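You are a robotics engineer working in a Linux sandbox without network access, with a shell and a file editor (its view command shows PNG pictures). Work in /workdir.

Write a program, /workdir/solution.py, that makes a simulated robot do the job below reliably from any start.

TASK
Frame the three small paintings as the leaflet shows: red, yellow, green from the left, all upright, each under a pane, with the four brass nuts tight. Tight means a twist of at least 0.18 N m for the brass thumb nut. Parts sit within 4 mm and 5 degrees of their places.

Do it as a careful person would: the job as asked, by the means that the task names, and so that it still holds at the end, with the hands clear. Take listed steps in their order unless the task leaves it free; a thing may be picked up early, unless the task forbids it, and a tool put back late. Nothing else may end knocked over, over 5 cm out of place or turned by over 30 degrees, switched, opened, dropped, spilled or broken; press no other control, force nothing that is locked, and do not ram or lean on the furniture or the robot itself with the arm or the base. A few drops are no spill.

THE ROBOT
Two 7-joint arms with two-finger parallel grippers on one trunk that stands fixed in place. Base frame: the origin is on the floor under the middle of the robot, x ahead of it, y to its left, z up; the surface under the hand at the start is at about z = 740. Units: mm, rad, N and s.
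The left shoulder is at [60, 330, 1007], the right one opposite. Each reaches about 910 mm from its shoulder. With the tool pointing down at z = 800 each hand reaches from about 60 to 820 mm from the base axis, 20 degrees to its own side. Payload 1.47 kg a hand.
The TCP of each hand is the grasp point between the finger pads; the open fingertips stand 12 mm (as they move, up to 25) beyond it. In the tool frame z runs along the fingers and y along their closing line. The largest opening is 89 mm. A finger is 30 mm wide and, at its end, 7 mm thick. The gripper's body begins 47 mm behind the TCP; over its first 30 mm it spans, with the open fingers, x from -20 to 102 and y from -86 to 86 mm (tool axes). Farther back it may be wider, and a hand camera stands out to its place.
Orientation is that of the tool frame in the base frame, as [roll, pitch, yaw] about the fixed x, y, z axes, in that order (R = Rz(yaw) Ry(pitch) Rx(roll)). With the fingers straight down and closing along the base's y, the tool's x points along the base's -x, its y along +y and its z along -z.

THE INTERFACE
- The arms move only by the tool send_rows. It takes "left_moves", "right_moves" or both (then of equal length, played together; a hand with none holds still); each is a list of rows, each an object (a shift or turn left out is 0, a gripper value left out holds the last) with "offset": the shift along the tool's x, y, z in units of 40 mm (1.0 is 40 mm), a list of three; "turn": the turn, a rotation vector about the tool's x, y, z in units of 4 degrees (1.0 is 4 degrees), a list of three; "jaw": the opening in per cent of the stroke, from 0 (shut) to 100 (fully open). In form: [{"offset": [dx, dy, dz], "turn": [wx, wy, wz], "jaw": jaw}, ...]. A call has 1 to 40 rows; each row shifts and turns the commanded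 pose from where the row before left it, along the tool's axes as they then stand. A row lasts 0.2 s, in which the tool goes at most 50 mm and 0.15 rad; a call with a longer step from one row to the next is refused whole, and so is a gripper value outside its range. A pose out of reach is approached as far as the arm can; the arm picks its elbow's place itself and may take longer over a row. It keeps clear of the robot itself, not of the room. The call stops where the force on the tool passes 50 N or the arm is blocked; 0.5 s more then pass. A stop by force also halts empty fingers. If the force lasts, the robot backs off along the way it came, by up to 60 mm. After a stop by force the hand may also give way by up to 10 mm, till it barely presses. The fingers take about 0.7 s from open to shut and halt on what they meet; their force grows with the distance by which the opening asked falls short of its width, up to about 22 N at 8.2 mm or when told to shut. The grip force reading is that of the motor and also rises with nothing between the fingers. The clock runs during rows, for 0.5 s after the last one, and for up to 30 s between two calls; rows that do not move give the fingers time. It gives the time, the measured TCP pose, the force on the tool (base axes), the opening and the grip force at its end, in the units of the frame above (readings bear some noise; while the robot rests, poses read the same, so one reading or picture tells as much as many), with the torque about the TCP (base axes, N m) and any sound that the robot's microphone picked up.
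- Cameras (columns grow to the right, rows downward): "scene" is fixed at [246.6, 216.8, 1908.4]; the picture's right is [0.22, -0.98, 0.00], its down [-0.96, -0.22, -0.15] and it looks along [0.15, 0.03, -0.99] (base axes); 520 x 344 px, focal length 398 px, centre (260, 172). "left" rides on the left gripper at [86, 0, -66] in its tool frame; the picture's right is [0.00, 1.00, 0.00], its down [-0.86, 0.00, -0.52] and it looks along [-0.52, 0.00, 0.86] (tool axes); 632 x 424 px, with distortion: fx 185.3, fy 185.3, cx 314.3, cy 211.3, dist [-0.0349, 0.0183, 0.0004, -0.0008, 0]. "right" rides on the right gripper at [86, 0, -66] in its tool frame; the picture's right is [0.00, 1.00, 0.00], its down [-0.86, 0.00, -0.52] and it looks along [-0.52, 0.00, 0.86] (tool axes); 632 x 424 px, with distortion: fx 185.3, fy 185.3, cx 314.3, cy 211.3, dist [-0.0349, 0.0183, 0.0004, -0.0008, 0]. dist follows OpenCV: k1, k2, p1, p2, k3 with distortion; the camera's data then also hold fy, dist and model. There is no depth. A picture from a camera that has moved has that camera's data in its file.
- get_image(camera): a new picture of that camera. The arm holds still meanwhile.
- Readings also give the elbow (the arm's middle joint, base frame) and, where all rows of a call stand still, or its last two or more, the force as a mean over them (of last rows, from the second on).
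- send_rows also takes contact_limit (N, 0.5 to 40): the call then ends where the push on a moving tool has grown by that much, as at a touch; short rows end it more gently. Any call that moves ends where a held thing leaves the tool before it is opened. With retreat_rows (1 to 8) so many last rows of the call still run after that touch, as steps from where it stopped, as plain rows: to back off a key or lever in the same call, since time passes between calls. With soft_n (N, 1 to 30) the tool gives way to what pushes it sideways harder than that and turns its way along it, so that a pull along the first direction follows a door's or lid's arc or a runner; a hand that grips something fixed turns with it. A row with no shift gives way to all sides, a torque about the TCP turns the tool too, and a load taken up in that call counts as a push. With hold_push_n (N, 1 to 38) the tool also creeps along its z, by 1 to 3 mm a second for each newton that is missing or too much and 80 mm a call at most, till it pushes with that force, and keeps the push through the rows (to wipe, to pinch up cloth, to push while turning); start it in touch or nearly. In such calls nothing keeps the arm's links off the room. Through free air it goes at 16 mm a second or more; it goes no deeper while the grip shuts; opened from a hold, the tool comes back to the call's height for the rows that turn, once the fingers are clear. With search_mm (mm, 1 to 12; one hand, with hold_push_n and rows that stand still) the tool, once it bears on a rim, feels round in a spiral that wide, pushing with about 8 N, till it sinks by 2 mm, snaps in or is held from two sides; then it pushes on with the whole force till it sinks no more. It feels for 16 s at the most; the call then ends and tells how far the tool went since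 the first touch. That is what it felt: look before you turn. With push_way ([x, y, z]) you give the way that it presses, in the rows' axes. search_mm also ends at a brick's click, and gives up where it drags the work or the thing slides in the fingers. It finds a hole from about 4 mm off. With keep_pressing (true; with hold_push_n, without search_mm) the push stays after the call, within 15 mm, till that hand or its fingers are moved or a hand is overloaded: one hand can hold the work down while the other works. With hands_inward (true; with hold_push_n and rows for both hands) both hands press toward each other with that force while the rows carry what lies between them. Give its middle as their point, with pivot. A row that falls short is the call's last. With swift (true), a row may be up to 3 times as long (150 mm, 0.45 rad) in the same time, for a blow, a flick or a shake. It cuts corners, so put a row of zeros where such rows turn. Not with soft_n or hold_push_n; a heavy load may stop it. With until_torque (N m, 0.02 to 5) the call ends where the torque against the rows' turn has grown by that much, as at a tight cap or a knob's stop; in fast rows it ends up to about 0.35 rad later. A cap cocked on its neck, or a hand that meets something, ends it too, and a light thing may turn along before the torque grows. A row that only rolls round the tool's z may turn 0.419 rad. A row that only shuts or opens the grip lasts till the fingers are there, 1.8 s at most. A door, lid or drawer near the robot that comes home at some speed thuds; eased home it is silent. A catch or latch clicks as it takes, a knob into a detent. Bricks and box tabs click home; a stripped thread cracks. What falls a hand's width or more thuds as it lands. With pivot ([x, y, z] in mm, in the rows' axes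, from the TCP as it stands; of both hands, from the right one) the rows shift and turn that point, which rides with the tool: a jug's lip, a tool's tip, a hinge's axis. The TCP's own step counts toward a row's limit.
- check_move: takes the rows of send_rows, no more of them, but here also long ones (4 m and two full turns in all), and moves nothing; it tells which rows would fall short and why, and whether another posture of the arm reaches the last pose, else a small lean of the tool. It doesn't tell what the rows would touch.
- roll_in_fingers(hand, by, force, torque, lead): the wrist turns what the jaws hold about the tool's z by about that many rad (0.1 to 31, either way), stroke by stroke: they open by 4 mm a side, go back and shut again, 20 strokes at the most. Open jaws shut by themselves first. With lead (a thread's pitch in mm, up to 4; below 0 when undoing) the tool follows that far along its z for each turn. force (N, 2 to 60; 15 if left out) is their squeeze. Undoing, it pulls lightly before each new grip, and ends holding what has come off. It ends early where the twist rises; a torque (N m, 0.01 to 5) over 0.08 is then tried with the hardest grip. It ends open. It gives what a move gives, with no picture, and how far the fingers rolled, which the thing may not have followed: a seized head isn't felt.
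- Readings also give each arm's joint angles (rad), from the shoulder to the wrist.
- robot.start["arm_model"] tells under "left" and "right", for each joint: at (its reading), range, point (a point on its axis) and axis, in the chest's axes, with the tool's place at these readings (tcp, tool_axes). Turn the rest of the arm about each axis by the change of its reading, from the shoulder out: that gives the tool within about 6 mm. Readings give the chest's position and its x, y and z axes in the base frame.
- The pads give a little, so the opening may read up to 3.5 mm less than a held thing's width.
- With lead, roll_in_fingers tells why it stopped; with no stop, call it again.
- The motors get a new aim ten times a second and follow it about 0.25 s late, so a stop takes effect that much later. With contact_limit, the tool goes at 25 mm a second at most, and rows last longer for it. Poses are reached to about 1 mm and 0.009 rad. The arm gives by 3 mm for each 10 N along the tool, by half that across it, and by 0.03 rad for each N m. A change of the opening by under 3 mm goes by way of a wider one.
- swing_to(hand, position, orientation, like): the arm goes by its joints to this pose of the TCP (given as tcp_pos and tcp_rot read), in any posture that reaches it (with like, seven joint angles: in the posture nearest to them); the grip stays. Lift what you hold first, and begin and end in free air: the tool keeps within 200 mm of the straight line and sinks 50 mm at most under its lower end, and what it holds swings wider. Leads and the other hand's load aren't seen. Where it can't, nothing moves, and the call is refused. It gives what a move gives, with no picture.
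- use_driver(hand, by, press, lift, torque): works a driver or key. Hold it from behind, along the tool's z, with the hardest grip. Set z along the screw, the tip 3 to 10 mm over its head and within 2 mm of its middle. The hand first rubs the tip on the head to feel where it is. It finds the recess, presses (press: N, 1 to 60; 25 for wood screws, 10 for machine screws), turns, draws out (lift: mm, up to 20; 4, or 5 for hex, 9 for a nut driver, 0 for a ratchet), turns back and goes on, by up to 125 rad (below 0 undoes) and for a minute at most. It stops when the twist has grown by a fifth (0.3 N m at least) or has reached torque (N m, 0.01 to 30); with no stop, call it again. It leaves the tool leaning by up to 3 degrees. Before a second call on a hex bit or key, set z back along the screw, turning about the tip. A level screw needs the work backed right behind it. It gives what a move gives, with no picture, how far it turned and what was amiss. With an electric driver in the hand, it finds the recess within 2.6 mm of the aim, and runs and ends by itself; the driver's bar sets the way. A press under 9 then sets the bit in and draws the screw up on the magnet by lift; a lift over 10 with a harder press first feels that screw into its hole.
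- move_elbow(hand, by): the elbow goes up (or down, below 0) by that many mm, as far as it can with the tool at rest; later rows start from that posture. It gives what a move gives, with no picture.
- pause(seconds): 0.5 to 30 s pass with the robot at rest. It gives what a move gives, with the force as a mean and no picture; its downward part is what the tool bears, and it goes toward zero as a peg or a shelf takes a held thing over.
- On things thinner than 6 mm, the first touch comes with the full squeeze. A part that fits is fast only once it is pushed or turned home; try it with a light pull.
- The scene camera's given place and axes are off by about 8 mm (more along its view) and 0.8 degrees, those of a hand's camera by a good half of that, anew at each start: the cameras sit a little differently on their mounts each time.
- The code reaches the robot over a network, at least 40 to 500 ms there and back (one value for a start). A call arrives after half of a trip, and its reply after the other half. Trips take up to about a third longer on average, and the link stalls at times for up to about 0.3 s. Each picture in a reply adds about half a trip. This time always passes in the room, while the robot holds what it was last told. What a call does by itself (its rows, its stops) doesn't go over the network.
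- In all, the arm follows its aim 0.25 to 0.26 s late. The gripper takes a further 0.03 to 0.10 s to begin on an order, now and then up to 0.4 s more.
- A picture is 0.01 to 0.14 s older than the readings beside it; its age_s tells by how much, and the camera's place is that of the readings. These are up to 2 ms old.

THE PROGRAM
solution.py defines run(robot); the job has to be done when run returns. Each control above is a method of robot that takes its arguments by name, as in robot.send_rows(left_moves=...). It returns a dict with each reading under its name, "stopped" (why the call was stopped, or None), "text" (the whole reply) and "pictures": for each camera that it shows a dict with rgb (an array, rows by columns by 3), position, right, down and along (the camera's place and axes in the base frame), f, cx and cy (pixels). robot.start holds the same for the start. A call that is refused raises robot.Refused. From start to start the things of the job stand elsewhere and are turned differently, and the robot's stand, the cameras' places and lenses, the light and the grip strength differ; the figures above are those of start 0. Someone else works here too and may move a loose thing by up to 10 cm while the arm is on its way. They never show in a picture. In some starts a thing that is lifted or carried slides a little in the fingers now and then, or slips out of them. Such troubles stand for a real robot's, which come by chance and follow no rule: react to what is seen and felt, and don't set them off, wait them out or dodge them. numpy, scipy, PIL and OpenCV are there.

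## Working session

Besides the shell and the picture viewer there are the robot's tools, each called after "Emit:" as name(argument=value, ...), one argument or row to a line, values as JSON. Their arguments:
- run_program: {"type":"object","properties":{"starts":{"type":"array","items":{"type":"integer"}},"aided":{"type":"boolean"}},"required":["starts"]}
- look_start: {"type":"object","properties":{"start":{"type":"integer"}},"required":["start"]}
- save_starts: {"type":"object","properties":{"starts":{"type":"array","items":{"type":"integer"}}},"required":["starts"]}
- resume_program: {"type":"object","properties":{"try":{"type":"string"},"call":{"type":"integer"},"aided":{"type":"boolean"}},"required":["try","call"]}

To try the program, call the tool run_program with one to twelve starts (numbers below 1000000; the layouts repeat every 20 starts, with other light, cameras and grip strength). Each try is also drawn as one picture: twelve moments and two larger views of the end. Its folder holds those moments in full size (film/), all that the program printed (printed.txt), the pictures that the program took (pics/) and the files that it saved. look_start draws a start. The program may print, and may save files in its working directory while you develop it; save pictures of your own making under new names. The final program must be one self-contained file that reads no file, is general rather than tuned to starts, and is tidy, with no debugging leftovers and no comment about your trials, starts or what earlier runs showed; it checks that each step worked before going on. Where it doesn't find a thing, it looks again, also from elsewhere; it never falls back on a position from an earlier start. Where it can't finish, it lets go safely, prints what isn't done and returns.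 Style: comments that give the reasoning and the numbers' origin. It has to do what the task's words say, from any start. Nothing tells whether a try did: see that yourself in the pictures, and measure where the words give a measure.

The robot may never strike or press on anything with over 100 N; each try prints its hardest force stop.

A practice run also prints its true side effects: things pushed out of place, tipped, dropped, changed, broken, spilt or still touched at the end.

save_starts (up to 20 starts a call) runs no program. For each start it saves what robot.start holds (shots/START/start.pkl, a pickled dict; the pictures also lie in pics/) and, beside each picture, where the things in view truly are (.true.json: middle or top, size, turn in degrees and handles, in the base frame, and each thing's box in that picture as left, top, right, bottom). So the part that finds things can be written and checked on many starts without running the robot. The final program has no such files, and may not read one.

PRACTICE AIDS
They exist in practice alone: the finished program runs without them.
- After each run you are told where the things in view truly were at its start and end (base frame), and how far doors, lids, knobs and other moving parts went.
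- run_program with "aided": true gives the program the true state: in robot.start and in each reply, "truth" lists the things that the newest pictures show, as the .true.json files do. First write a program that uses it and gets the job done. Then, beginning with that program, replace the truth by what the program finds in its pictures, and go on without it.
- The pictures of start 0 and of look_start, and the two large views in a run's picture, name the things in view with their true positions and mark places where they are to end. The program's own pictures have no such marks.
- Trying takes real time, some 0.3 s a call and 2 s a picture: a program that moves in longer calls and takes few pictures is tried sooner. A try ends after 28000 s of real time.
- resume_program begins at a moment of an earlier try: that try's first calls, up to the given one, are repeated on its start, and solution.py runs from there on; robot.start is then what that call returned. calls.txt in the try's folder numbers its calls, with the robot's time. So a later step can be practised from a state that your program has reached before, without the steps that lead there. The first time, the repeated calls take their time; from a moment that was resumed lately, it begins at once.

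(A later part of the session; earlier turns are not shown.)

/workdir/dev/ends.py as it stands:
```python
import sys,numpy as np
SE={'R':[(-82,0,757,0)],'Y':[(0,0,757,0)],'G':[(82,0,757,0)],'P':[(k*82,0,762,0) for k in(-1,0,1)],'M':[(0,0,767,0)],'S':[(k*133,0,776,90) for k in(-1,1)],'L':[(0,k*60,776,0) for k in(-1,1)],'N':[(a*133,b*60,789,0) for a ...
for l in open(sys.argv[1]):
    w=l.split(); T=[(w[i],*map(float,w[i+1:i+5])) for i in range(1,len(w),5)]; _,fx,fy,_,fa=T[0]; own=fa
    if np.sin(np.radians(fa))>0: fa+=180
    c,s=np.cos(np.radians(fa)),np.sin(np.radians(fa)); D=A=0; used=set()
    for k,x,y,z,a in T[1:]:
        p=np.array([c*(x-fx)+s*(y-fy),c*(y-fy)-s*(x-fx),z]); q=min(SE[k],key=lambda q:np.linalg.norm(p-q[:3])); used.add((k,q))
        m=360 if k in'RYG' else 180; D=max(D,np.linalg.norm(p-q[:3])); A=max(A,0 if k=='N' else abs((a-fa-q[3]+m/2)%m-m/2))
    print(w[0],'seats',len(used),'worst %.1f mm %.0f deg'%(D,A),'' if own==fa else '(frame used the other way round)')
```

Emit:
run_program(
  starts=[52,53,54,55,56,57,58,59,60,61,63,67],
)

```text
start 52: the program ran to its end; ended at 1758 s after 666 calls; force stops 0; side effects: none; picture: runs/028_start52/film.png
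truly, at the start (base frame, mm): frame back middle [573.0, 234.0, 765.0], turned -84.0 degrees; red painting middle [535.0, -75.0, 757.0], turned -90.0 degrees; acrylic pane middle [640.0, 12.0, 756.0], turned -90.0 degrees; yellow painting middle [535.0, -162.0, 757.0], turned -90.0 degrees; acrylic pane middle [640.0, -75.0, 756.0], turned -90.0 degrees; green painting middle [535.0, 12.0, 757.0], turned -90.0 degrees; acrylic pane middle [640.0, -162.0, 756.0], turned -90.0 degrees; window mount middle [535.0, 503.0, 756.0], turned 0.0 degrees; short frame rail middle [403.0, 220.0, 747.0], turned 139.0 degrees; long frame rail middle [551.0, 595.0, 761.0], turned 179.0 degrees; short frame rail middle [393.0, -279.0, 747.0], turned -32.0 degrees; long frame rail middle [598.0, 713.0, 747.0], turned 178.0 degrees; brass thumb nut middle [443.0, -172.0, 753.0], turned 155.0 degrees; brass thumb nut middle [511.0, -299.0, 747.0], turned -24.0 degrees; brass thumb nut middle [385.0, -148.0, 753.0], turned 178.0 degrees; brass thumb nut middle [357.0, -192.0, 747.0], turned 175.0 degrees
truly, at the end (base frame, mm): frame back middle [574.0, 235.0, 765.0], turned -82.0 degrees; red painting middle [564.0, 316.0, 757.0], turned -83.0 degrees; acrylic pane middle [564.0, 316.0, 762.0], turned -82.0 degrees; yellow painting middle [575.0, 236.0, 757.0], turned -82.0 degrees; acrylic pane middle [575.0, 235.0, 762.0], turned -82.0 degrees; green painting middle [585.0, 154.0, 757.0], turned -82.0 degrees; acrylic pane middle [585.0, 155.0, 762.0], turned -82.0 degrees; window mount middle [574.0, 236.0, 767.0], turned -83.0 degrees; short frame rail middle [592.0, 103.0, 776.0], turned -173.0 degrees; long frame rail middle [514.0, 226.0, 776.0], turned 97.0 degrees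; short frame rail middle [557.0, 367.0, 776.0], turned 7.0 degrees; long frame rail middle [634.0, 243.0, 776.0], turned 97.0 degrees; brass thumb nut middle [497.0, 359.0, 789.0], turned -105.0 degrees; brass thumb nut middle [532.0, 95.0, 789.0], turned -41.0 degrees; brass thumb nut middle [616.0, 375.0, 789.0], turned -26.0 degrees; brass thumb nut middle [651.0, 111.0, 789.0], turned -168.0 degrees
Trying again: the red painting slipped out of the left hand.
Trying again: the fingers got no hold on the long rail.
The three paintings are framed and the four nuts are tight.

start 53: the program ran to its end; ended at 1801 s after 785 calls; force stops 0; side effects: none; picture: runs/028_start53/film.png
truly, at the start (base frame, mm): frame back middle [626.0, 187.0, 765.0], turned -91.0 degrees; red painting middle [585.0, -125.0, 757.0], turned -90.0 degrees; acrylic pane middle [690.0, -38.0, 756.0], turned -90.0 degrees; yellow painting middle [585.0, -212.0, 757.0], turned -90.0 degrees; acrylic pane middle [690.0, -125.0, 756.0], turned -90.0 degrees; green painting middle [585.0, -38.0, 757.0], turned -90.0 degrees; acrylic pane middle [690.0, -212.0, 756.0], turned -90.0 degrees; window mount middle [580.0, 455.0, 756.0], turned 3.0 degrees; short frame rail middle [466.0, -54.0, 757.0], turned -80.0 degrees; long frame rail middle [575.0, 561.0, 761.0], turned 3.0 degrees; short frame rail middle [479.0, 123.0, 747.0], turned 102.0 degrees; long frame rail middle [540.0, 696.0, 748.0], turned -16.0 degrees; brass thumb nut middle [507.0, -180.0, 753.0], turned 90.0 degrees; brass thumb nut middle [500.0, -319.0, 747.0], turned 91.0 degrees; brass thumb nut middle [393.0, -199.0, 747.0], turned 73.0 degrees; brass thumb nut middle [421.0, -275.0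, 750.0], turned 69.0 degrees
truly, at the end (base frame, mm): frame back middle [625.0, 188.0, 765.0], turned -92.0 degrees; red painting middle [628.0, 270.0, 757.0], turned -92.0 degrees; acrylic pane middle [628.0, 270.0, 762.0], turned -91.0 degrees; yellow painting middle [625.0, 188.0, 757.0], turned -93.0 degrees; acrylic pane middle [622.0, 107.0, 762.0], turned -92.0 degrees; green painting middle [623.0, 106.0, 757.0], turned -91.0 degrees; acrylic pane middle [625.0, 188.0, 762.0], turned -92.0 degrees; window mount middle [624.0, 187.0, 767.0], turned -92.0 degrees; short frame rail middle [629.0, 321.0, 776.0], turned -2.0 degrees; long frame rail middle [685.0, 186.0, 776.0], turned -92.0 degrees; short frame rail middle [621.0, 54.0, 776.0], turned 178.0 degrees; long frame rail middle [565.0, 190.0, 776.0], turned -92.0 degrees; brass thumb nut middle [568.0, 323.0, 789.0], turned -160.0 degrees; brass thumb nut middle [681.0, 53.0, 789.0], turned -85.0 degrees; brass thumb nut middle [688.0, 319.0, 789.0], turned 140.0 degrees; brass thumb nut middle [561.0, 57.0, 789.0], turned -134.0 degrees
Trying again: the nut slipped out of the left hand.
Trying again: the nut slipped out of the right hand.
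The three paintings are framed and the four nuts are tight.

start 54: the program ran to its end; ended at 1867 s after 690 calls; force stops 0; side effects: none; picture: runs/028_start54/film.png
truly, at the start (base frame, mm): frame back middle [539.0, 140.0, 765.0], turned 101.0 degrees; red painting middle [485.0, -175.0, 757.0], turned -90.0 degrees; acrylic pane middle [590.0, -88.0, 756.0], turned -90.0 degrees; yellow painting middle [485.0, -262.0, 757.0], turned -90.0 degrees; acrylic pane middle [590.0, -175.0, 756.0], turned -90.0 degrees; green painting middle [485.0, -88.0, 757.0], turned -90.0 degrees; acrylic pane middle [590.0, -262.0, 756.0], turned -90.0 degrees; window mount middle [492.0, 405.0, 756.0], turned 0.0 degrees; short frame rail middle [492.0, -344.0, 747.0], turned -178.0 degrees; long frame rail middle [492.0, 512.0, 761.0], turned 0.0 degrees; short frame rail middle [355.0, -120.0, 757.0], turned -90.0 degrees; long frame rail middle [555.0, 575.0, 760.0], turned -6.0 degrees; brass thumb nut middle [414.0, -195.0, 753.0], turned 5.0 degrees; brass thumb nut middle [407.0, -282.0, 753.0], turned 90.0 degrees; brass thumb nut middle [355.0, -230.0, 753.0], turned 90.0 degrees; brass thumb nut middle [357.0, -358.0, 747.0], turned -17.0 degrees
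truly, at the end (base frame, mm): frame back middle [539.0, 142.0, 765.0], turned 101.0 degrees; red painting middle [522.0, 222.0, 757.0], turned -79.0 degrees; acrylic pane middle [523.0, 221.0, 762.0], turned -79.0 degrees; yellow painting middle [538.0, 142.0, 757.0], turned -78.0 degrees; acrylic pane middle [540.0, 141.0, 762.0], turned -79.0 degrees; green painting middle [555.0, 62.0, 757.0], turned -78.0 degrees; acrylic pane middle [555.0, 61.0, 762.0], turned -79.0 degrees; window mount middle [539.0, 142.0, 767.0], turned 102.0 degrees; short frame rail middle [566.0, 11.0, 776.0], turned -168.0 degrees; long frame rail middle [598.0, 154.0, 776.0], turned -78.0 degrees; short frame rail middle [512.0, 272.0, 776.0], turned 11.0 degrees; long frame rail middle [480.0, 129.0, 776.0], turned -79.0 degrees; brass thumb nut middle [571.0, 284.0, 789.0], turned 79.0 degrees; brass thumb nut middle [507.0, -1.0, 789.0], turned 80.0 degrees; brass thumb nut middle [454.0, 260.0, 789.0], turned 118.0 degrees; brass thumb nut middle [624.0, 23.0, 789.0], turned 151.0 degrees
Trying again: the window mount slipped out of the left hand.
Trying again: the nut slipped out of the left hand.
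The three paintings are framed and the four nuts are tight.

start 55: the program ran to its end; ended at 1921 s after 850 calls; force stops 0; side effects: none; picture: runs/028_start55/film.png
truly, at the start (base frame, mm): frame back middle [572.0, 240.0, 765.0], turned -91.0 degrees; red painting middle [635.0, -75.0, 757.0], turned -90.0 degrees; acrylic pane middle [740.0, 12.0, 756.0], turned -90.0 degrees; yellow painting middle [635.0, -162.0, 757.0], turned -90.0 degrees; acrylic pane middle [740.0, -75.0, 756.0], turned -90.0 degrees; green painting middle [635.0, 12.0, 757.0], turned -90.0 degrees; acrylic pane middle [740.0, -162.0, 756.0], turned -90.0 degrees; window mount middle [627.0, 505.0, 756.0], turned 1.0 degrees; short frame rail middle [557.0, -20.0, 757.0], turned -90.0 degrees; long frame rail middle [625.0, 612.0, 761.0], turned 1.0 degrees; short frame rail middle [457.0, 95.0, 752.0], turned 93.0 degrees; long frame rail middle [713.0, 686.0, 759.0], turned -7.0 degrees; brass thumb nut middle [557.0, -130.0, 753.0], turned 90.0 degrees; brass thumb nut middle [596.0, -226.0, 750.0], turned -146.0 degrees; brass thumb nut middle [443.0, -90.0, 747.0], turned 77.0 degrees; brass thumb nut middle [661.0, -284.0, 747.0], turned -45.0 degrees
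truly, at the end (base frame, mm): frame back middle [569.0, 240.0, 765.0], turned -91.0 degrees; red painting middle [571.0, 323.0, 757.0], turned -92.0 degrees; acrylic pane middle [569.0, 240.0, 762.0], turned -92.0 degrees; yellow painting middle [569.0, 240.0, 757.0], turned -92.0 degrees; acrylic pane middle [572.0, 322.0, 762.0], turned -92.0 degrees; green painting middle [567.0, 159.0, 757.0], turned -92.0 degrees; acrylic pane middle [568.0, 159.0, 762.0], turned -91.0 degrees; window mount middle [570.0, 240.0, 767.0], turned -91.0 degrees; short frame rail middle [573.0, 373.0, 776.0], turned -1.0 degrees; long frame rail middle [509.0, 241.0, 776.0], turned -91.0 degrees; short frame rail middle [566.0, 107.0, 776.0], turned -1.0 degrees; long frame rail middle [630.0, 239.0, 776.0], turned -92.0 degrees; brass thumb nut middle [513.0, 375.0, 789.0], turned 65.0 degrees; brass thumb nut middle [506.0, 109.0, 789.0], turned -169.0 degrees; brass thumb nut middle [633.0, 372.0, 789.0], turned 119.0 degrees; brass thumb nut middle [626.0, 106.0, 789.0], turned -34.0 degrees
Trying again: the pane slipped out of the left hand.
Trying again: the window mount slipped out of the left hand.
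Trying again: the window mount slipped out of the left hand.
Trying again: the nut slipped out of the left hand.
Trying again: the nut has moved.
The three paintings are framed and the four nuts are tight.

start 56: the program ran to its end; ended at 1913 s after 683 calls; force stops 0; side effects: none; picture: runs/028_start56/film.png
truly, at the start (base frame, mm): frame back middle [454.0, 109.0, 765.0], turned -179.0 degrees; red painting middle [423.0, -141.0, 757.0], turned -88.0 degrees; acrylic pane middle [524.0, -50.0, 756.0], turned -88.0 degrees; yellow painting middle [425.0, -228.0, 757.0], turned -88.0 degrees; acrylic pane middle [527.0, -137.0, 756.0], turned -88.0 degrees; green painting middle [420.0, -54.0, 757.0], turned -88.0 degrees; acrylic pane middle [530.0, -224.0, 756.0], turned -88.0 degrees; window mount middle [416.0, 401.0, 756.0], turned -2.0 degrees; short frame rail middle [343.0, -89.0, 757.0], turned -88.0 degrees; long frame rail middle [469.0, 643.0, 747.0], turned -178.0 degrees; short frame rail middle [318.0, -369.0, 747.0], turned -166.0 degrees; long frame rail middle [422.0, 560.0, 761.0], turned -2.0 degrees; brass thumb nut middle [346.0, -199.0, 753.0], turned 92.0 degrees; brass thumb nut middle [348.0, -251.0, 753.0], turned 92.0 degrees; brass thumb nut middle [294.0, -200.0, 753.0], turned 92.0 degrees; brass thumb nut middle [255.0, -305.0, 747.0], turned -85.0 degrees
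truly, at the end (base frame, mm): frame back middle [454.0, 111.0, 765.0], turned -180.0 degrees; red painting middle [536.0, 111.0, 757.0], turned -180.0 degrees; acrylic pane middle [454.0, 111.0, 762.0], turned 180.0 degrees; yellow painting middle [454.0, 112.0, 757.0], turned -180.0 degrees; acrylic pane middle [536.0, 111.0, 762.0], turned -180.0 degrees; green painting middle [372.0, 112.0, 757.0], turned 180.0 degrees; acrylic pane middle [372.0, 111.0, 762.0], turned 1.0 degrees; window mount middle [453.0, 112.0, 767.0], turned -180.0 degrees; short frame rail middle [587.0, 111.0, 776.0], turned -90.0 degrees; long frame rail middle [454.0, 170.0, 776.0], turned -180.0 degrees; short frame rail middle [321.0, 111.0, 776.0], turned -90.0 degrees; long frame rail middle [455.0, 51.0, 776.0], turned 0.0 degrees; brass thumb nut middle [587.0, 51.0, 789.0], turned 79.0 degrees; brass thumb nut middle [586.0, 171.0, 789.0], turned 88.0 degrees; brass thumb nut middle [321.0, 51.0, 789.0], turned 67.0 degrees; brass thumb nut middle [320.0, 171.0, 789.0], turned 73.0 degrees
The three paintings are framed and the four nuts are tight.

start 57: the program ran to its end; ended at 1788 s after 709 calls; force stops 0; side effects: none; picture: runs/028_start57/film.png
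truly, at the start (base frame, mm): frame back middle [439.0, 204.0, 765.0], turned -174.0 degrees; red painting middle [434.0, -157.0, 757.0], turned -88.0 degrees; acrylic pane middle [536.0, -66.0, 756.0], turned -88.0 degrees; yellow painting middle [437.0, -244.0, 757.0], turned -88.0 degrees; acrylic pane middle [539.0, -153.0, 756.0], turned -88.0 degrees; green painting middle [431.0, -70.0, 757.0], turned -88.0 degrees; acrylic pane middle [542.0, -240.0, 756.0], turned -88.0 degrees; window mount middle [435.0, 403.0, 756.0], turned 0.0 degrees; short frame rail middle [354.0, -104.0, 757.0], turned -88.0 degrees; long frame rail middle [435.0, 510.0, 761.0], turned 0.0 degrees; short frame rail middle [377.0, 24.0, 747.0], turned 176.0 degrees; long frame rail middle [465.0, 641.0, 747.0], turned -9.0 degrees; brass thumb nut middle [358.0, -214.0, 753.0], turned 92.0 degrees; brass thumb nut middle [459.0, -343.0, 747.0], turned 30.0 degrees; brass thumb nut middle [313.0, -205.0, 753.0], turned -79.0 degrees; brass thumb nut middle [372.0, -391.0, 747.0], turned 61.0 degrees
truly, at the end (base frame, mm): frame back middle [439.0, 204.0, 765.0], turned -174.0 degrees; red painting middle [521.0, 213.0, 757.0], turned -174.0 degrees; acrylic pane middle [439.0, 204.0, 762.0], turned -174.0 degrees; yellow painting middle [439.0, 204.0, 757.0], turned -173.0 degrees; acrylic pane middle [521.0, 213.0, 762.0], turned -174.0 degrees; green painting middle [358.0, 195.0, 757.0], turned -173.0 degrees; acrylic pane middle [358.0, 195.0, 762.0], turned 6.0 degrees; window mount middle [440.0, 204.0, 767.0], turned -174.0 degrees; short frame rail middle [572.0, 218.0, 776.0], turned -84.0 degrees; long frame rail middle [446.0, 144.0, 776.0], turned 6.0 degrees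; short frame rail middle [307.0, 189.0, 776.0], turned 96.0 degrees; long frame rail middle [433.0, 264.0, 776.0], turned 6.0 degrees; brass thumb nut middle [565.0, 278.0, 789.0], turned 79.0 degrees; brass thumb nut middle [301.0, 249.0, 789.0], turned 82.0 degrees; brass thumb nut middle [578.0, 159.0, 789.0], turned -94.0 degrees; brass thumb nut middle [314.0, 130.0, 789.0], turned 154.0 degrees
Trying again: the green painting slipped out of the left hand.
Trying again: the pane slipped out of the left hand.
Trying again: the window mount slipped out of the left hand.
Trying again: the nut has moved.
Trying again: the nut slipped out of the right hand.
Trying again: a nut was not where it had been.
The three paintings are framed and the four nuts are tight.

start 58: the program ran to its end; ended at 1599 s after 677 calls; force stops 0; side effects: none; picture: runs/028_start58/film.png
truly, at the start (base frame, mm): frame back middle [571.0, 127.0, 765.0], turned -91.0 degrees; red painting middle [535.0, -175.0, 757.0], turned -90.0 degrees; acrylic pane middle [640.0, -88.0, 756.0], turned -90.0 degrees; yellow painting middle [535.0, -262.0, 757.0], turned -90.0 degrees; acrylic pane middle [640.0, -175.0, 756.0], turned -90.0 degrees; green painting middle [535.0, -88.0, 757.0], turned -90.0 degrees; acrylic pane middle [640.0, -262.0, 756.0], turned -90.0 degrees; window mount middle [527.0, 393.0, 756.0], turned -1.0 degrees; short frame rail middle [400.0, -331.0, 755.0], turned -92.0 degrees; long frame rail middle [491.0, 619.0, 747.0], turned -179.0 degrees; short frame rail middle [397.0, 156.0, 747.0], turned -39.0 degrees; long frame rail middle [531.0, 552.0, 761.0], turned -1.0 degrees; brass thumb nut middle [457.0, -230.0, 753.0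], turned 90.0 degrees; brass thumb nut middle [458.0, -295.0, 753.0], turned 37.0 degrees; brass thumb nut middle [405.0, -230.0, 753.0], turned 90.0 degrees; brass thumb nut middle [345.0, -361.0, 747.0], turned 114.0 degrees
truly, at the end (base frame, mm): frame back middle [570.0, 126.0, 765.0], turned -91.0 degrees; red painting middle [571.0, 208.0, 757.0], turned -91.0 degrees; acrylic pane middle [570.0, 127.0, 762.0], turned -91.0 degrees; yellow painting middle [569.0, 126.0, 757.0], turned -91.0 degrees; acrylic pane middle [568.0, 45.0, 762.0], turned -91.0 degrees; green painting middle [568.0, 44.0, 757.0], turned -91.0 degrees; acrylic pane middle [571.0, 209.0, 762.0], turned -90.0 degrees; window mount middle [569.0, 125.0, 767.0], turned -91.0 degrees; short frame rail middle [568.0, -7.0, 776.0], turned 179.0 degrees; long frame rail middle [509.0, 126.0, 776.0], turned 89.0 degrees; short frame rail middle [572.0, 259.0, 776.0], turned -1.0 degrees; long frame rail middle [630.0, 125.0, 776.0], turned -91.0 degrees; brass thumb nut middle [511.0, 260.0, 789.0], turned -165.0 degrees; brass thumb nut middle [508.0, -6.0, 789.0], turned 13.0 degrees; brass thumb nut middle [631.0, 259.0, 789.0], turned -177.0 degrees; brass thumb nut middle [628.0, -7.0, 789.0], turned -155.0 degrees
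The three paintings are framed and the four nuts are tight.

start 59: the program ran to its end; ended at 1594 s after 668 calls; force stops 0; side effects: none; picture: runs/028_start59/film.png
truly, at the start (base frame, mm): frame back middle [624.0, 141.0, 765.0], turned -96.0 degrees; red painting middle [535.0, -175.0, 757.0], turned -90.0 degrees; acrylic pane middle [640.0, -88.0, 756.0], turned -90.0 degrees; yellow painting middle [535.0, -262.0, 757.0], turned -90.0 degrees; acrylic pane middle [640.0, -175.0, 756.0], turned -90.0 degrees; green painting middle [535.0, -88.0, 757.0], turned -90.0 degrees; acrylic pane middle [640.0, -262.0, 756.0], turned -90.0 degrees; window mount middle [535.0, 403.0, 756.0], turned 0.0 degrees; short frame rail middle [397.0, 71.0, 747.0], turned 121.0 degrees; long frame rail middle [535.0, 510.0, 761.0], turned 0.0 degrees; short frame rail middle [399.0, -92.0, 757.0], turned -177.0 degrees; long frame rail middle [546.0, 641.0, 753.0], turned 28.0 degrees; brass thumb nut middle [457.0, -230.0, 753.0], turned 90.0 degrees; brass thumb nut middle [380.0, -359.0, 747.0], turned 135.0 degrees; brass thumb nut middle [340.0, -227.0, 747.0], turned -77.0 degrees; brass thumb nut middle [404.0, -300.0, 753.0], turned 128.0 degrees
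truly, at the end (base frame, mm): frame back middle [621.0, 141.0, 765.0], turned -95.0 degrees; red painting middle [628.0, 223.0, 757.0], turned -95.0 degrees; acrylic pane middle [615.0, 59.0, 762.0], turned -95.0 degrees; yellow painting middle [622.0, 141.0, 757.0], turned -95.0 degrees; acrylic pane middle [628.0, 222.0, 762.0], turned -95.0 degrees; green painting middle [613.0, 60.0, 757.0], turned -95.0 degrees; acrylic pane middle [622.0, 140.0, 762.0], turned -95.0 degrees; window mount middle [622.0, 141.0, 767.0], turned 85.0 degrees; short frame rail middle [610.0, 8.0, 776.0], turned 175.0 degrees; long frame rail middle [682.0, 135.0, 776.0], turned -95.0 degrees; short frame rail middle [634.0, 273.0, 776.0], turned 175.0 degrees; long frame rail middle [562.0, 146.0, 776.0], turned -95.0 degrees; brass thumb nut middle [573.0, 279.0, 789.0], turned -165.0 degrees; brass thumb nut middle [669.0, 3.0, 789.0], turned 105.0 degrees; brass thumb nut middle [693.0, 268.0, 789.0], turned -64.0 degrees; brass thumb nut middle [549.0, 14.0, 789.0], turned 101.0 degrees
Trying again: the yellow painting slipped out of the right hand.
The three paintings are framed and the four nuts are tight.

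start 60: the program ran to its end; ended at 1565 s after 619 calls; force stops 0; side effects: none; picture: runs/028_start60/film.png
truly, at the start (base frame, mm): frame back middle [494.0, 169.0, 765.0], turned -175.0 degrees; red painting middle [490.0, -120.0, 757.0], turned -91.0 degrees; acrylic pane middle [596.0, -34.0, 756.0], turned -91.0 degrees; yellow painting middle [490.0, -207.0, 757.0], turned -91.0 degrees; acrylic pane middle [595.0, -121.0, 756.0], turned -91.0 degrees; green painting middle [491.0, -33.0, 757.0], turned -91.0 degrees; acrylic pane middle [595.0, -208.0, 756.0], turned -91.0 degrees; window mount middle [484.0, 445.0, 756.0], turned 3.0 degrees; short frame rail middle [312.0, -13.0, 753.0], turned 97.0 degrees; long frame rail middle [470.0, 679.0, 747.0], turned 2.0 degrees; short frame rail middle [396.0, -289.0, 747.0], turned 2.0 degrees; long frame rail middle [415.0, 582.0, 760.0], turned 6.0 degrees; brass thumb nut middle [401.0, -145.0, 753.0], turned -78.0 degrees; brass thumb nut middle [411.0, -226.0, 753.0], turned 89.0 degrees; brass thumb nut middle [361.0, -204.0, 753.0], turned -68.0 degrees; brass thumb nut middle [293.0, -302.0, 747.0], turned 44.0 degrees
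truly, at the end (base frame, mm): frame back middle [493.0, 171.0, 765.0], turned -175.0 degrees; red painting middle [574.0, 179.0, 757.0], turned -175.0 degrees; acrylic pane middle [575.0, 179.0, 762.0], turned -174.0 degrees; yellow painting middle [492.0, 171.0, 757.0], turned -175.0 degrees; acrylic pane middle [492.0, 171.0, 762.0], turned 5.0 degrees; green painting middle [411.0, 164.0, 757.0], turned -175.0 degrees; acrylic pane middle [411.0, 164.0, 762.0], turned 5.0 degrees; window mount middle [493.0, 171.0, 767.0], turned -175.0 degrees; short frame rail middle [626.0, 182.0, 776.0], turned 95.0 degrees; long frame rail middle [488.0, 230.0, 776.0], turned 5.0 degrees; short frame rail middle [360.0, 159.0, 776.0], turned -85.0 degrees; long frame rail middle [498.0, 111.0, 776.0], turned 5.0 degrees; brass thumb nut middle [355.0, 219.0, 789.0], turned -74.0 degrees; brass thumb nut middle [620.0, 243.0, 789.0], turned 78.0 degrees; brass thumb nut middle [630.0, 123.0, 789.0], turned -80.0 degrees; brass thumb nut middle [365.0, 100.0, 789.0], turned -1.0 degrees
The three paintings are framed and the four nuts are tight.

start 61: the program ran to its end; ended at 1889 s after 857 calls; force stops 0; side effects: none; picture: runs/028_start61/film.png
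truly, at the start (base frame, mm): frame back middle [640.0, 126.0, 765.0], turned -90.0 degrees; red painting middle [585.0, -175.0, 757.0], turned -90.0 degrees; acrylic pane middle [690.0, -88.0, 756.0], turned -90.0 degrees; yellow painting middle [585.0, -262.0, 757.0], turned -90.0 degrees; acrylic pane middle [690.0, -175.0, 756.0], turned -90.0 degrees; green painting middle [585.0, -88.0, 757.0], turned -90.0 degrees; acrylic pane middle [690.0, -262.0, 756.0], turned -90.0 degrees; window mount middle [585.0, 403.0, 756.0], turned 0.0 degrees; short frame rail middle [578.0, -344.0, 747.0], turned -2.0 degrees; long frame rail middle [585.0, 510.0, 761.0], turned 0.0 degrees; short frame rail middle [442.0, 153.0, 747.0], turned 61.0 degrees; long frame rail middle [521.0, 610.0, 754.0], turned 11.0 degrees; brass thumb nut middle [507.0, -230.0, 753.0], turned 90.0 degrees; brass thumb nut middle [507.0, -282.0, 753.0], turned 90.0 degrees; brass thumb nut middle [393.0, -201.0, 747.0], turned -42.0 degrees; brass thumb nut middle [469.0, -358.0, 747.0], turned 131.0 degrees
truly, at the end (base frame, mm): frame back middle [618.0, 126.0, 765.0], turned -89.0 degrees; red painting middle [616.0, 208.0, 757.0], turned -89.0 degrees; acrylic pane middle [619.0, 45.0, 762.0], turned -89.0 degrees; yellow painting middle [618.0, 126.0, 757.0], turned -89.0 degrees; acrylic pane middle [617.0, 126.0, 762.0], turned -89.0 degrees; green painting middle [620.0, 45.0, 757.0], turned -89.0 degrees; acrylic pane middle [617.0, 208.0, 762.0], turned -89.0 degrees; window mount middle [618.0, 127.0, 767.0], turned 91.0 degrees; short frame rail middle [620.0, -6.0, 776.0], turned 1.0 degrees; long frame rail middle [678.0, 127.0, 776.0], turned -89.0 degrees; short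 frame rail middle [616.0, 259.0, 776.0], turned -179.0 degrees; long frame rail middle [558.0, 126.0, 776.0], turned -89.0 degrees; brass thumb nut middle [680.0, -6.0, 789.0], turned 31.0 degrees; brass thumb nut middle [560.0, -7.0, 789.0], turned 64.0 degrees; brass thumb nut middle [556.0, 259.0, 789.0], turned -19.0 degrees; brass thumb nut middle [676.0, 260.0, 789.0], turned -33.0 degrees
Trying again: the yellow painting slipped out of the right hand.
Trying again: the window mount slipped out of the left hand.
The three paintings are framed and the four nuts are tight.

start 63: the program ran to its end; ended at 1848 s after 787 calls; force stops 0; side effects: none; picture: runs/028_start63/film.png
truly, at the start (base frame, mm): frame back middle [587.0, 112.0, 765.0], turned 16.0 degrees; red painting middle [635.0, -175.0, 757.0], turned -90.0 degrees; acrylic pane middle [740.0, -88.0, 756.0], turned -90.0 degrees; yellow painting middle [635.0, -262.0, 757.0], turned -90.0 degrees; acrylic pane middle [740.0, -175.0, 756.0], turned -90.0 degrees; green painting middle [635.0, -88.0, 757.0], turned -90.0 degrees; acrylic pane middle [740.0, -262.0, 756.0], turned -90.0 degrees; window mount middle [632.0, 405.0, 756.0], turned -3.0 degrees; short frame rail middle [557.0, -120.0, 757.0], turned -90.0 degrees; long frame rail middle [637.0, 512.0, 761.0], turned -3.0 degrees; short frame rail middle [481.0, -82.0, 757.0], turned 86.0 degrees; long frame rail middle [649.0, 627.0, 753.0], turned -17.0 degrees; brass thumb nut middle [557.0, -230.0, 753.0], turned 90.0 degrees; brass thumb nut middle [673.0, -397.0, 747.0], turned 94.0 degrees; brass thumb nut middle [457.0, -264.0, 747.0], turned -25.0 degrees; brass thumb nut middle [529.0, -295.0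, 753.0], turned -155.0 degrees
truly, at the end (base frame, mm): frame back middle [570.0, 118.0, 765.0], turned 18.0 degrees; red painting middle [648.0, 144.0, 757.0], turned -162.0 degrees; acrylic pane middle [649.0, 143.0, 762.0], turned -162.0 degrees; yellow painting middle [571.0, 119.0, 757.0], turned -162.0 degrees; acrylic pane middle [492.0, 93.0, 762.0], turned 18.0 degrees; green painting middle [492.0, 93.0, 757.0], turned -162.0 degrees; acrylic pane middle [571.0, 118.0, 762.0], turned 19.0 degrees; window mount middle [571.0, 117.0, 767.0], turned -162.0 degrees; short frame rail middle [697.0, 160.0, 776.0], turned -72.0 degrees; long frame rail middle [552.0, 175.0, 776.0], turned 18.0 degrees; short frame rail middle [444.0, 76.0, 776.0], turned 108.0 degrees; long frame rail middle [589.0, 61.0, 776.0], turned 18.0 degrees; brass thumb nut middle [425.0, 134.0, 789.0], turned 132.0 degrees; brass thumb nut middle [715.0, 101.0, 789.0], turned -115.0 degrees; brass thumb nut middle [679.0, 216.0, 789.0], turned 127.0 degrees; brass thumb nut middle [462.0, 20.0, 789.0], turned -118.0 degrees
The three paintings are framed and the four nuts are tight.

start 67: the program ran to its end; ended at 1758 s after 723 calls; force stops 0; side effects: none; picture: runs/028_start67/film.png
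truly, at the start (base frame, mm): frame back middle [575.0, 40.0, 765.0], turned -90.0 degrees; red painting middle [536.0, -266.0, 757.0], turned -88.0 degrees; acrylic pane middle [638.0, -175.0, 756.0], turned -88.0 degrees; yellow painting middle [539.0, -353.0, 757.0], turned -88.0 degrees; acrylic pane middle [641.0, -262.0, 756.0], turned -88.0 degrees; green painting middle [533.0, -179.0, 757.0], turned -88.0 degrees; acrylic pane middle [644.0, -349.0, 756.0], turned -88.0 degrees; window mount middle [540.0, 296.0, 756.0], turned 0.0 degrees; short frame rail middle [405.0, 46.0, 747.0], turned -5.0 degrees; long frame rail middle [600.0, 437.0, 760.0], turned 12.0 degrees; short frame rail middle [354.0, -147.0, 752.0], turned -91.0 degrees; long frame rail middle [500.0, 540.0, 747.0], turned 6.0 degrees; brass thumb nut middle [460.0, -324.0, 753.0], turned 92.0 degrees; brass thumb nut middle [565.0, -473.0, 747.0], turned 86.0 degrees; brass thumb nut middle [408.0, -326.0, 753.0], turned 92.0 degrees; brass thumb nut middle [449.0, -484.0, 747.0], turned -167.0 degrees
truly, at the end (base frame, mm): frame back middle [572.0, 39.0, 765.0], turned -90.0 degrees; red painting middle [572.0, 122.0, 757.0], turned -90.0 degrees; acrylic pane middle [572.0, 39.0, 762.0], turned -90.0 degrees; yellow painting middle [571.0, 40.0, 757.0], turned -90.0 degrees; acrylic pane middle [572.0, -43.0, 762.0], turned -90.0 degrees; green painting middle [572.0, -43.0, 757.0], turned -89.0 degrees; acrylic pane middle [572.0, 122.0, 762.0], turned -91.0 degrees; window mount middle [571.0, 39.0, 767.0], turned 90.0 degrees; short frame rail middle [572.0, 173.0, 776.0], turned 0.0 degrees; long frame rail middle [513.0, 40.0, 776.0], turned -90.0 degrees; short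 frame rail middle [572.0, -94.0, 776.0], turned 0.0 degrees; long frame rail middle [632.0, 39.0, 776.0], turned -90.0 degrees; brass thumb nut middle [512.0, 172.0, 789.0], turned 51.0 degrees; brass thumb nut middle [632.0, -94.0, 789.0], turned -135.0 degrees; brass thumb nut middle [512.0, -94.0, 789.0], turned 64.0 degrees; brass thumb nut middle [632.0, 172.0, 789.0], turned 15.0 degrees
Trying again: the red painting slipped out of the right hand.
Trying again: the long rail slipped out of the left hand.
Trying again: the nut has moved.
The three paintings are framed and the four nuts are tight.
```

```bash
cd /workdir && head -1 ends/024.txt; cat > ends/028.txt <<'E'
52 F 574 235 765 -82 R 564 316 757 -83 P 564 316 762 -82 Y 575 236 757 -82 P 575 235 762 -82 G 585 154 757 -82 P 585 155 762 -82 M 574 236 767 -83 S 592 103 776 -173 L 514 226 776 97 S 557 367 776 7 L 634 243 776 97 N 497 359 789 0 N 532 95 789 0 N 616 375 789 0 N 651 111 789 0
53 F 625 188 765 -92 R 628 270 757 -92 P 628 270 762 -91 Y 625 188 757 -93 P 622 107 762 -92 G 623 106 757 -91 P 625 188 762 -92 M 624 187 767 -92 S 629 321 776 -2 L 685 186 776 -92 S 621 54 776 178 L 565 190 776 -92 N 568 323 789 0 N 681 53 789 0 N 688 319 789 0 N 561 57 789 0
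54 F 539 142 765 101 R 522 222 757 -79 P 523 221 762 -79 Y 538 142 757 -78 P 540 141 762 -79 G 555 62 757 -78 P 555 61 762 -79 M 539 142 767 102 S 566 11 776 -168 L 598 154 776 -78 S 512 272 776 11 L 480 129 776 -79 N 571 284 789 0 N 507 -1 789 0 N 454 260 789 0 N 624 23 789 0
55 F 569 240 765 -91 R 571 323 757 -92 P 569 240 762 -92 Y 569 240 757 -92 P 572 322 762 -92 G 567 159 757 -92 P 568 159 762 -91 M 570 240 767 -91 S 573 373 776 -1 L 509 241 776 -91 S 566 107 776 -1 L 630 239 776 -92 N 513 375 789 0 N 506 109 789 0 N 633 372 789 0 N 626 106 789 0
56 F 454 111 765 -180 R 536 111 757 -180 P 454 111 762 180 Y 454 112 757 -180 P 536 111 762 -180 G 372 112 757 180 P 372 111 762 1 M 453 112 767 -180 S 587 111 776 -90 L 454 170 776 -180 S 321 111 776 -90 L 455 51 776 0 N 587 51 789 0 N 586 171 789 0 N 321 51 789 0 N 320 171 789 0
57 F 439 204 765 -174 R 521 213 757 -174 P 439 204 762 -174 Y 439 204 757 -173 P 521 213 762 -174 G 358 195 757 -173 P 358 195 762 6 M 440 204 767 -174 S 572 218 776 -84 L 446 144 776 6 S 307 189 776 96 L 433 264 776 6 N 565 278 789 0 N 301 249 789 0 N 578 159 789 0 N 314 130 789 0
58 F 570 126 765 -91 R 571 208 757 -91 P 570 127 762 -91 Y 569 126 757 -91 P 568 45 762 -91 G 568 44 757 -91 P 571 209 762 -90 M 569 125 767 -91 S 568 -7 776 179 L 509 126 776 89 S 572 259 776 -1 L 630 125 776 -91 N 511 260 789 0 N 508 -6 789 0 N 631 259 789 0 N 628 -7 789 0
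59 F 621 141 765 -95 R 628 223 757 -95 P 615 59 762 -95 Y 622 141 757 -95 P 628 222 762 -95 G 613 60 757 -95 P 622 140 762 -95 M 622 141 767 85 S 610 8 776 175 L 682 135 776 -95 S 634 273 776 175 L 562 146 776 -95 N 573 279 789 0 N 669 3 789 0 N 693 268 789 0 N 549 14 789 0
60 F 493 171 765 -175 R 574 179 757 -175 P 575 179 762 -174 Y 492 171 757 -175 P 492 171 762 5 G 411 164 757 -175 P 411 164 762 5 M 493 171 767 -175 S 626 182 776 95 L 488 230 776 5 S 360 159 776 -85 L 498 111 776 5 N 355 219 789 0 N 620 243 789 0 N 630 123 789 0 N 365 100 789 0
61 F 618 126 765 -89 R 616 208 757 -89 P 619 45 762 -89 Y 618 126 757 -89 P 617 126 762 -89 G 620 45 757 -89 P 617 208 762 -89 M 618 127 767 91 S 620 -6 776 1 L 678 127 776 -89 S 616 259 776 -179 L 558 126 776 -89 N 680 -6 789 0 N 560 -7 789 0 N 556 259 789 0 N 676 260 789 0
63 F 570 118 765 18 R 648 144 757 -162 P 649 143 762 -162 Y 571 119 757 -162 P 492 93 762 18 G 492 93 757 -162 P 571 118 762 19 M 571 117 767 -162 S 697 160 776 -72 L 552 175 776 18 S 444 76 776 108 L 589 61 776 18 N 425 134 789 0 N 715 101 789 0 N 679 216 789 0 N 462 20 789 0
67 F 572 39 765 -90 R 572 122 757 -90 P 572 39 762 -90 Y 571 40 757 -90 P 572 -43 762 -90 G 572 -43 757 -89 P 572 122 762 -91 M 571 39 767 90 S 572 173 776 0 L 513 40 776 -90 S 572 -94 776 0 L 632 39 776 -90 N 512 172 789 0 N 632 -94 789 0 N 512 -94 789 0 N 632 172 789 0
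E
python dev/ends.py ends/028.txt; cat runs/028_start*/printed.txt | sed 's/the [a-z ]* slipped.*/SLIP/' | sort | uniq -c; grep -l slipped runs/028_start*/printed.txt | wc -l
```

```text
40 F 493 170 765 -176 R 574 177 757 -176 P 574 177 762 -176 Y 493 171 757 -176 P 411 164 762 4 G 411 164 757 -176 P 492 171 762 5 M 494 169 767 -176 S 625 180 776 94 L 488 230 776 4 S 360 160 776 -86 L 497 110 776 4 N 356 220 789 0 N 621 240 789 0 N 630 120 789 0 N 364 101 789 0
52 seats 15 worst 1.5 mm 1 deg 
53 seats 15 worst 1.7 mm 1 deg 
54 seats 15 worst 1.8 mm 1 deg (frame used the other way round)
55 seats 15 worst 1.9 mm 1 deg 
56 seats 15 worst 1.4 mm 1 deg 
57 seats 15 worst 1.1 mm 1 deg 
58 seats 15 worst 1.7 mm 1 deg 
59 seats 15 worst 1.5 mm 0 deg 
60 seats 15 worst 1.1 mm 1 deg 
61 seats 15 worst 1.1 mm 0 deg 
63 seats 15 worst 1.4 mm 1 deg (frame used the other way round)
67 seats 15 worst 1.4 mm 1 deg 
     12 The three paintings are framed and the four nuts are tight.
     18 Trying again: SLIP
      1 Trying again: a nut was not where it had been.
      1 Trying again: the fingers got no hold on the long rail.
      3 Trying again: the nut has moved.
8
```

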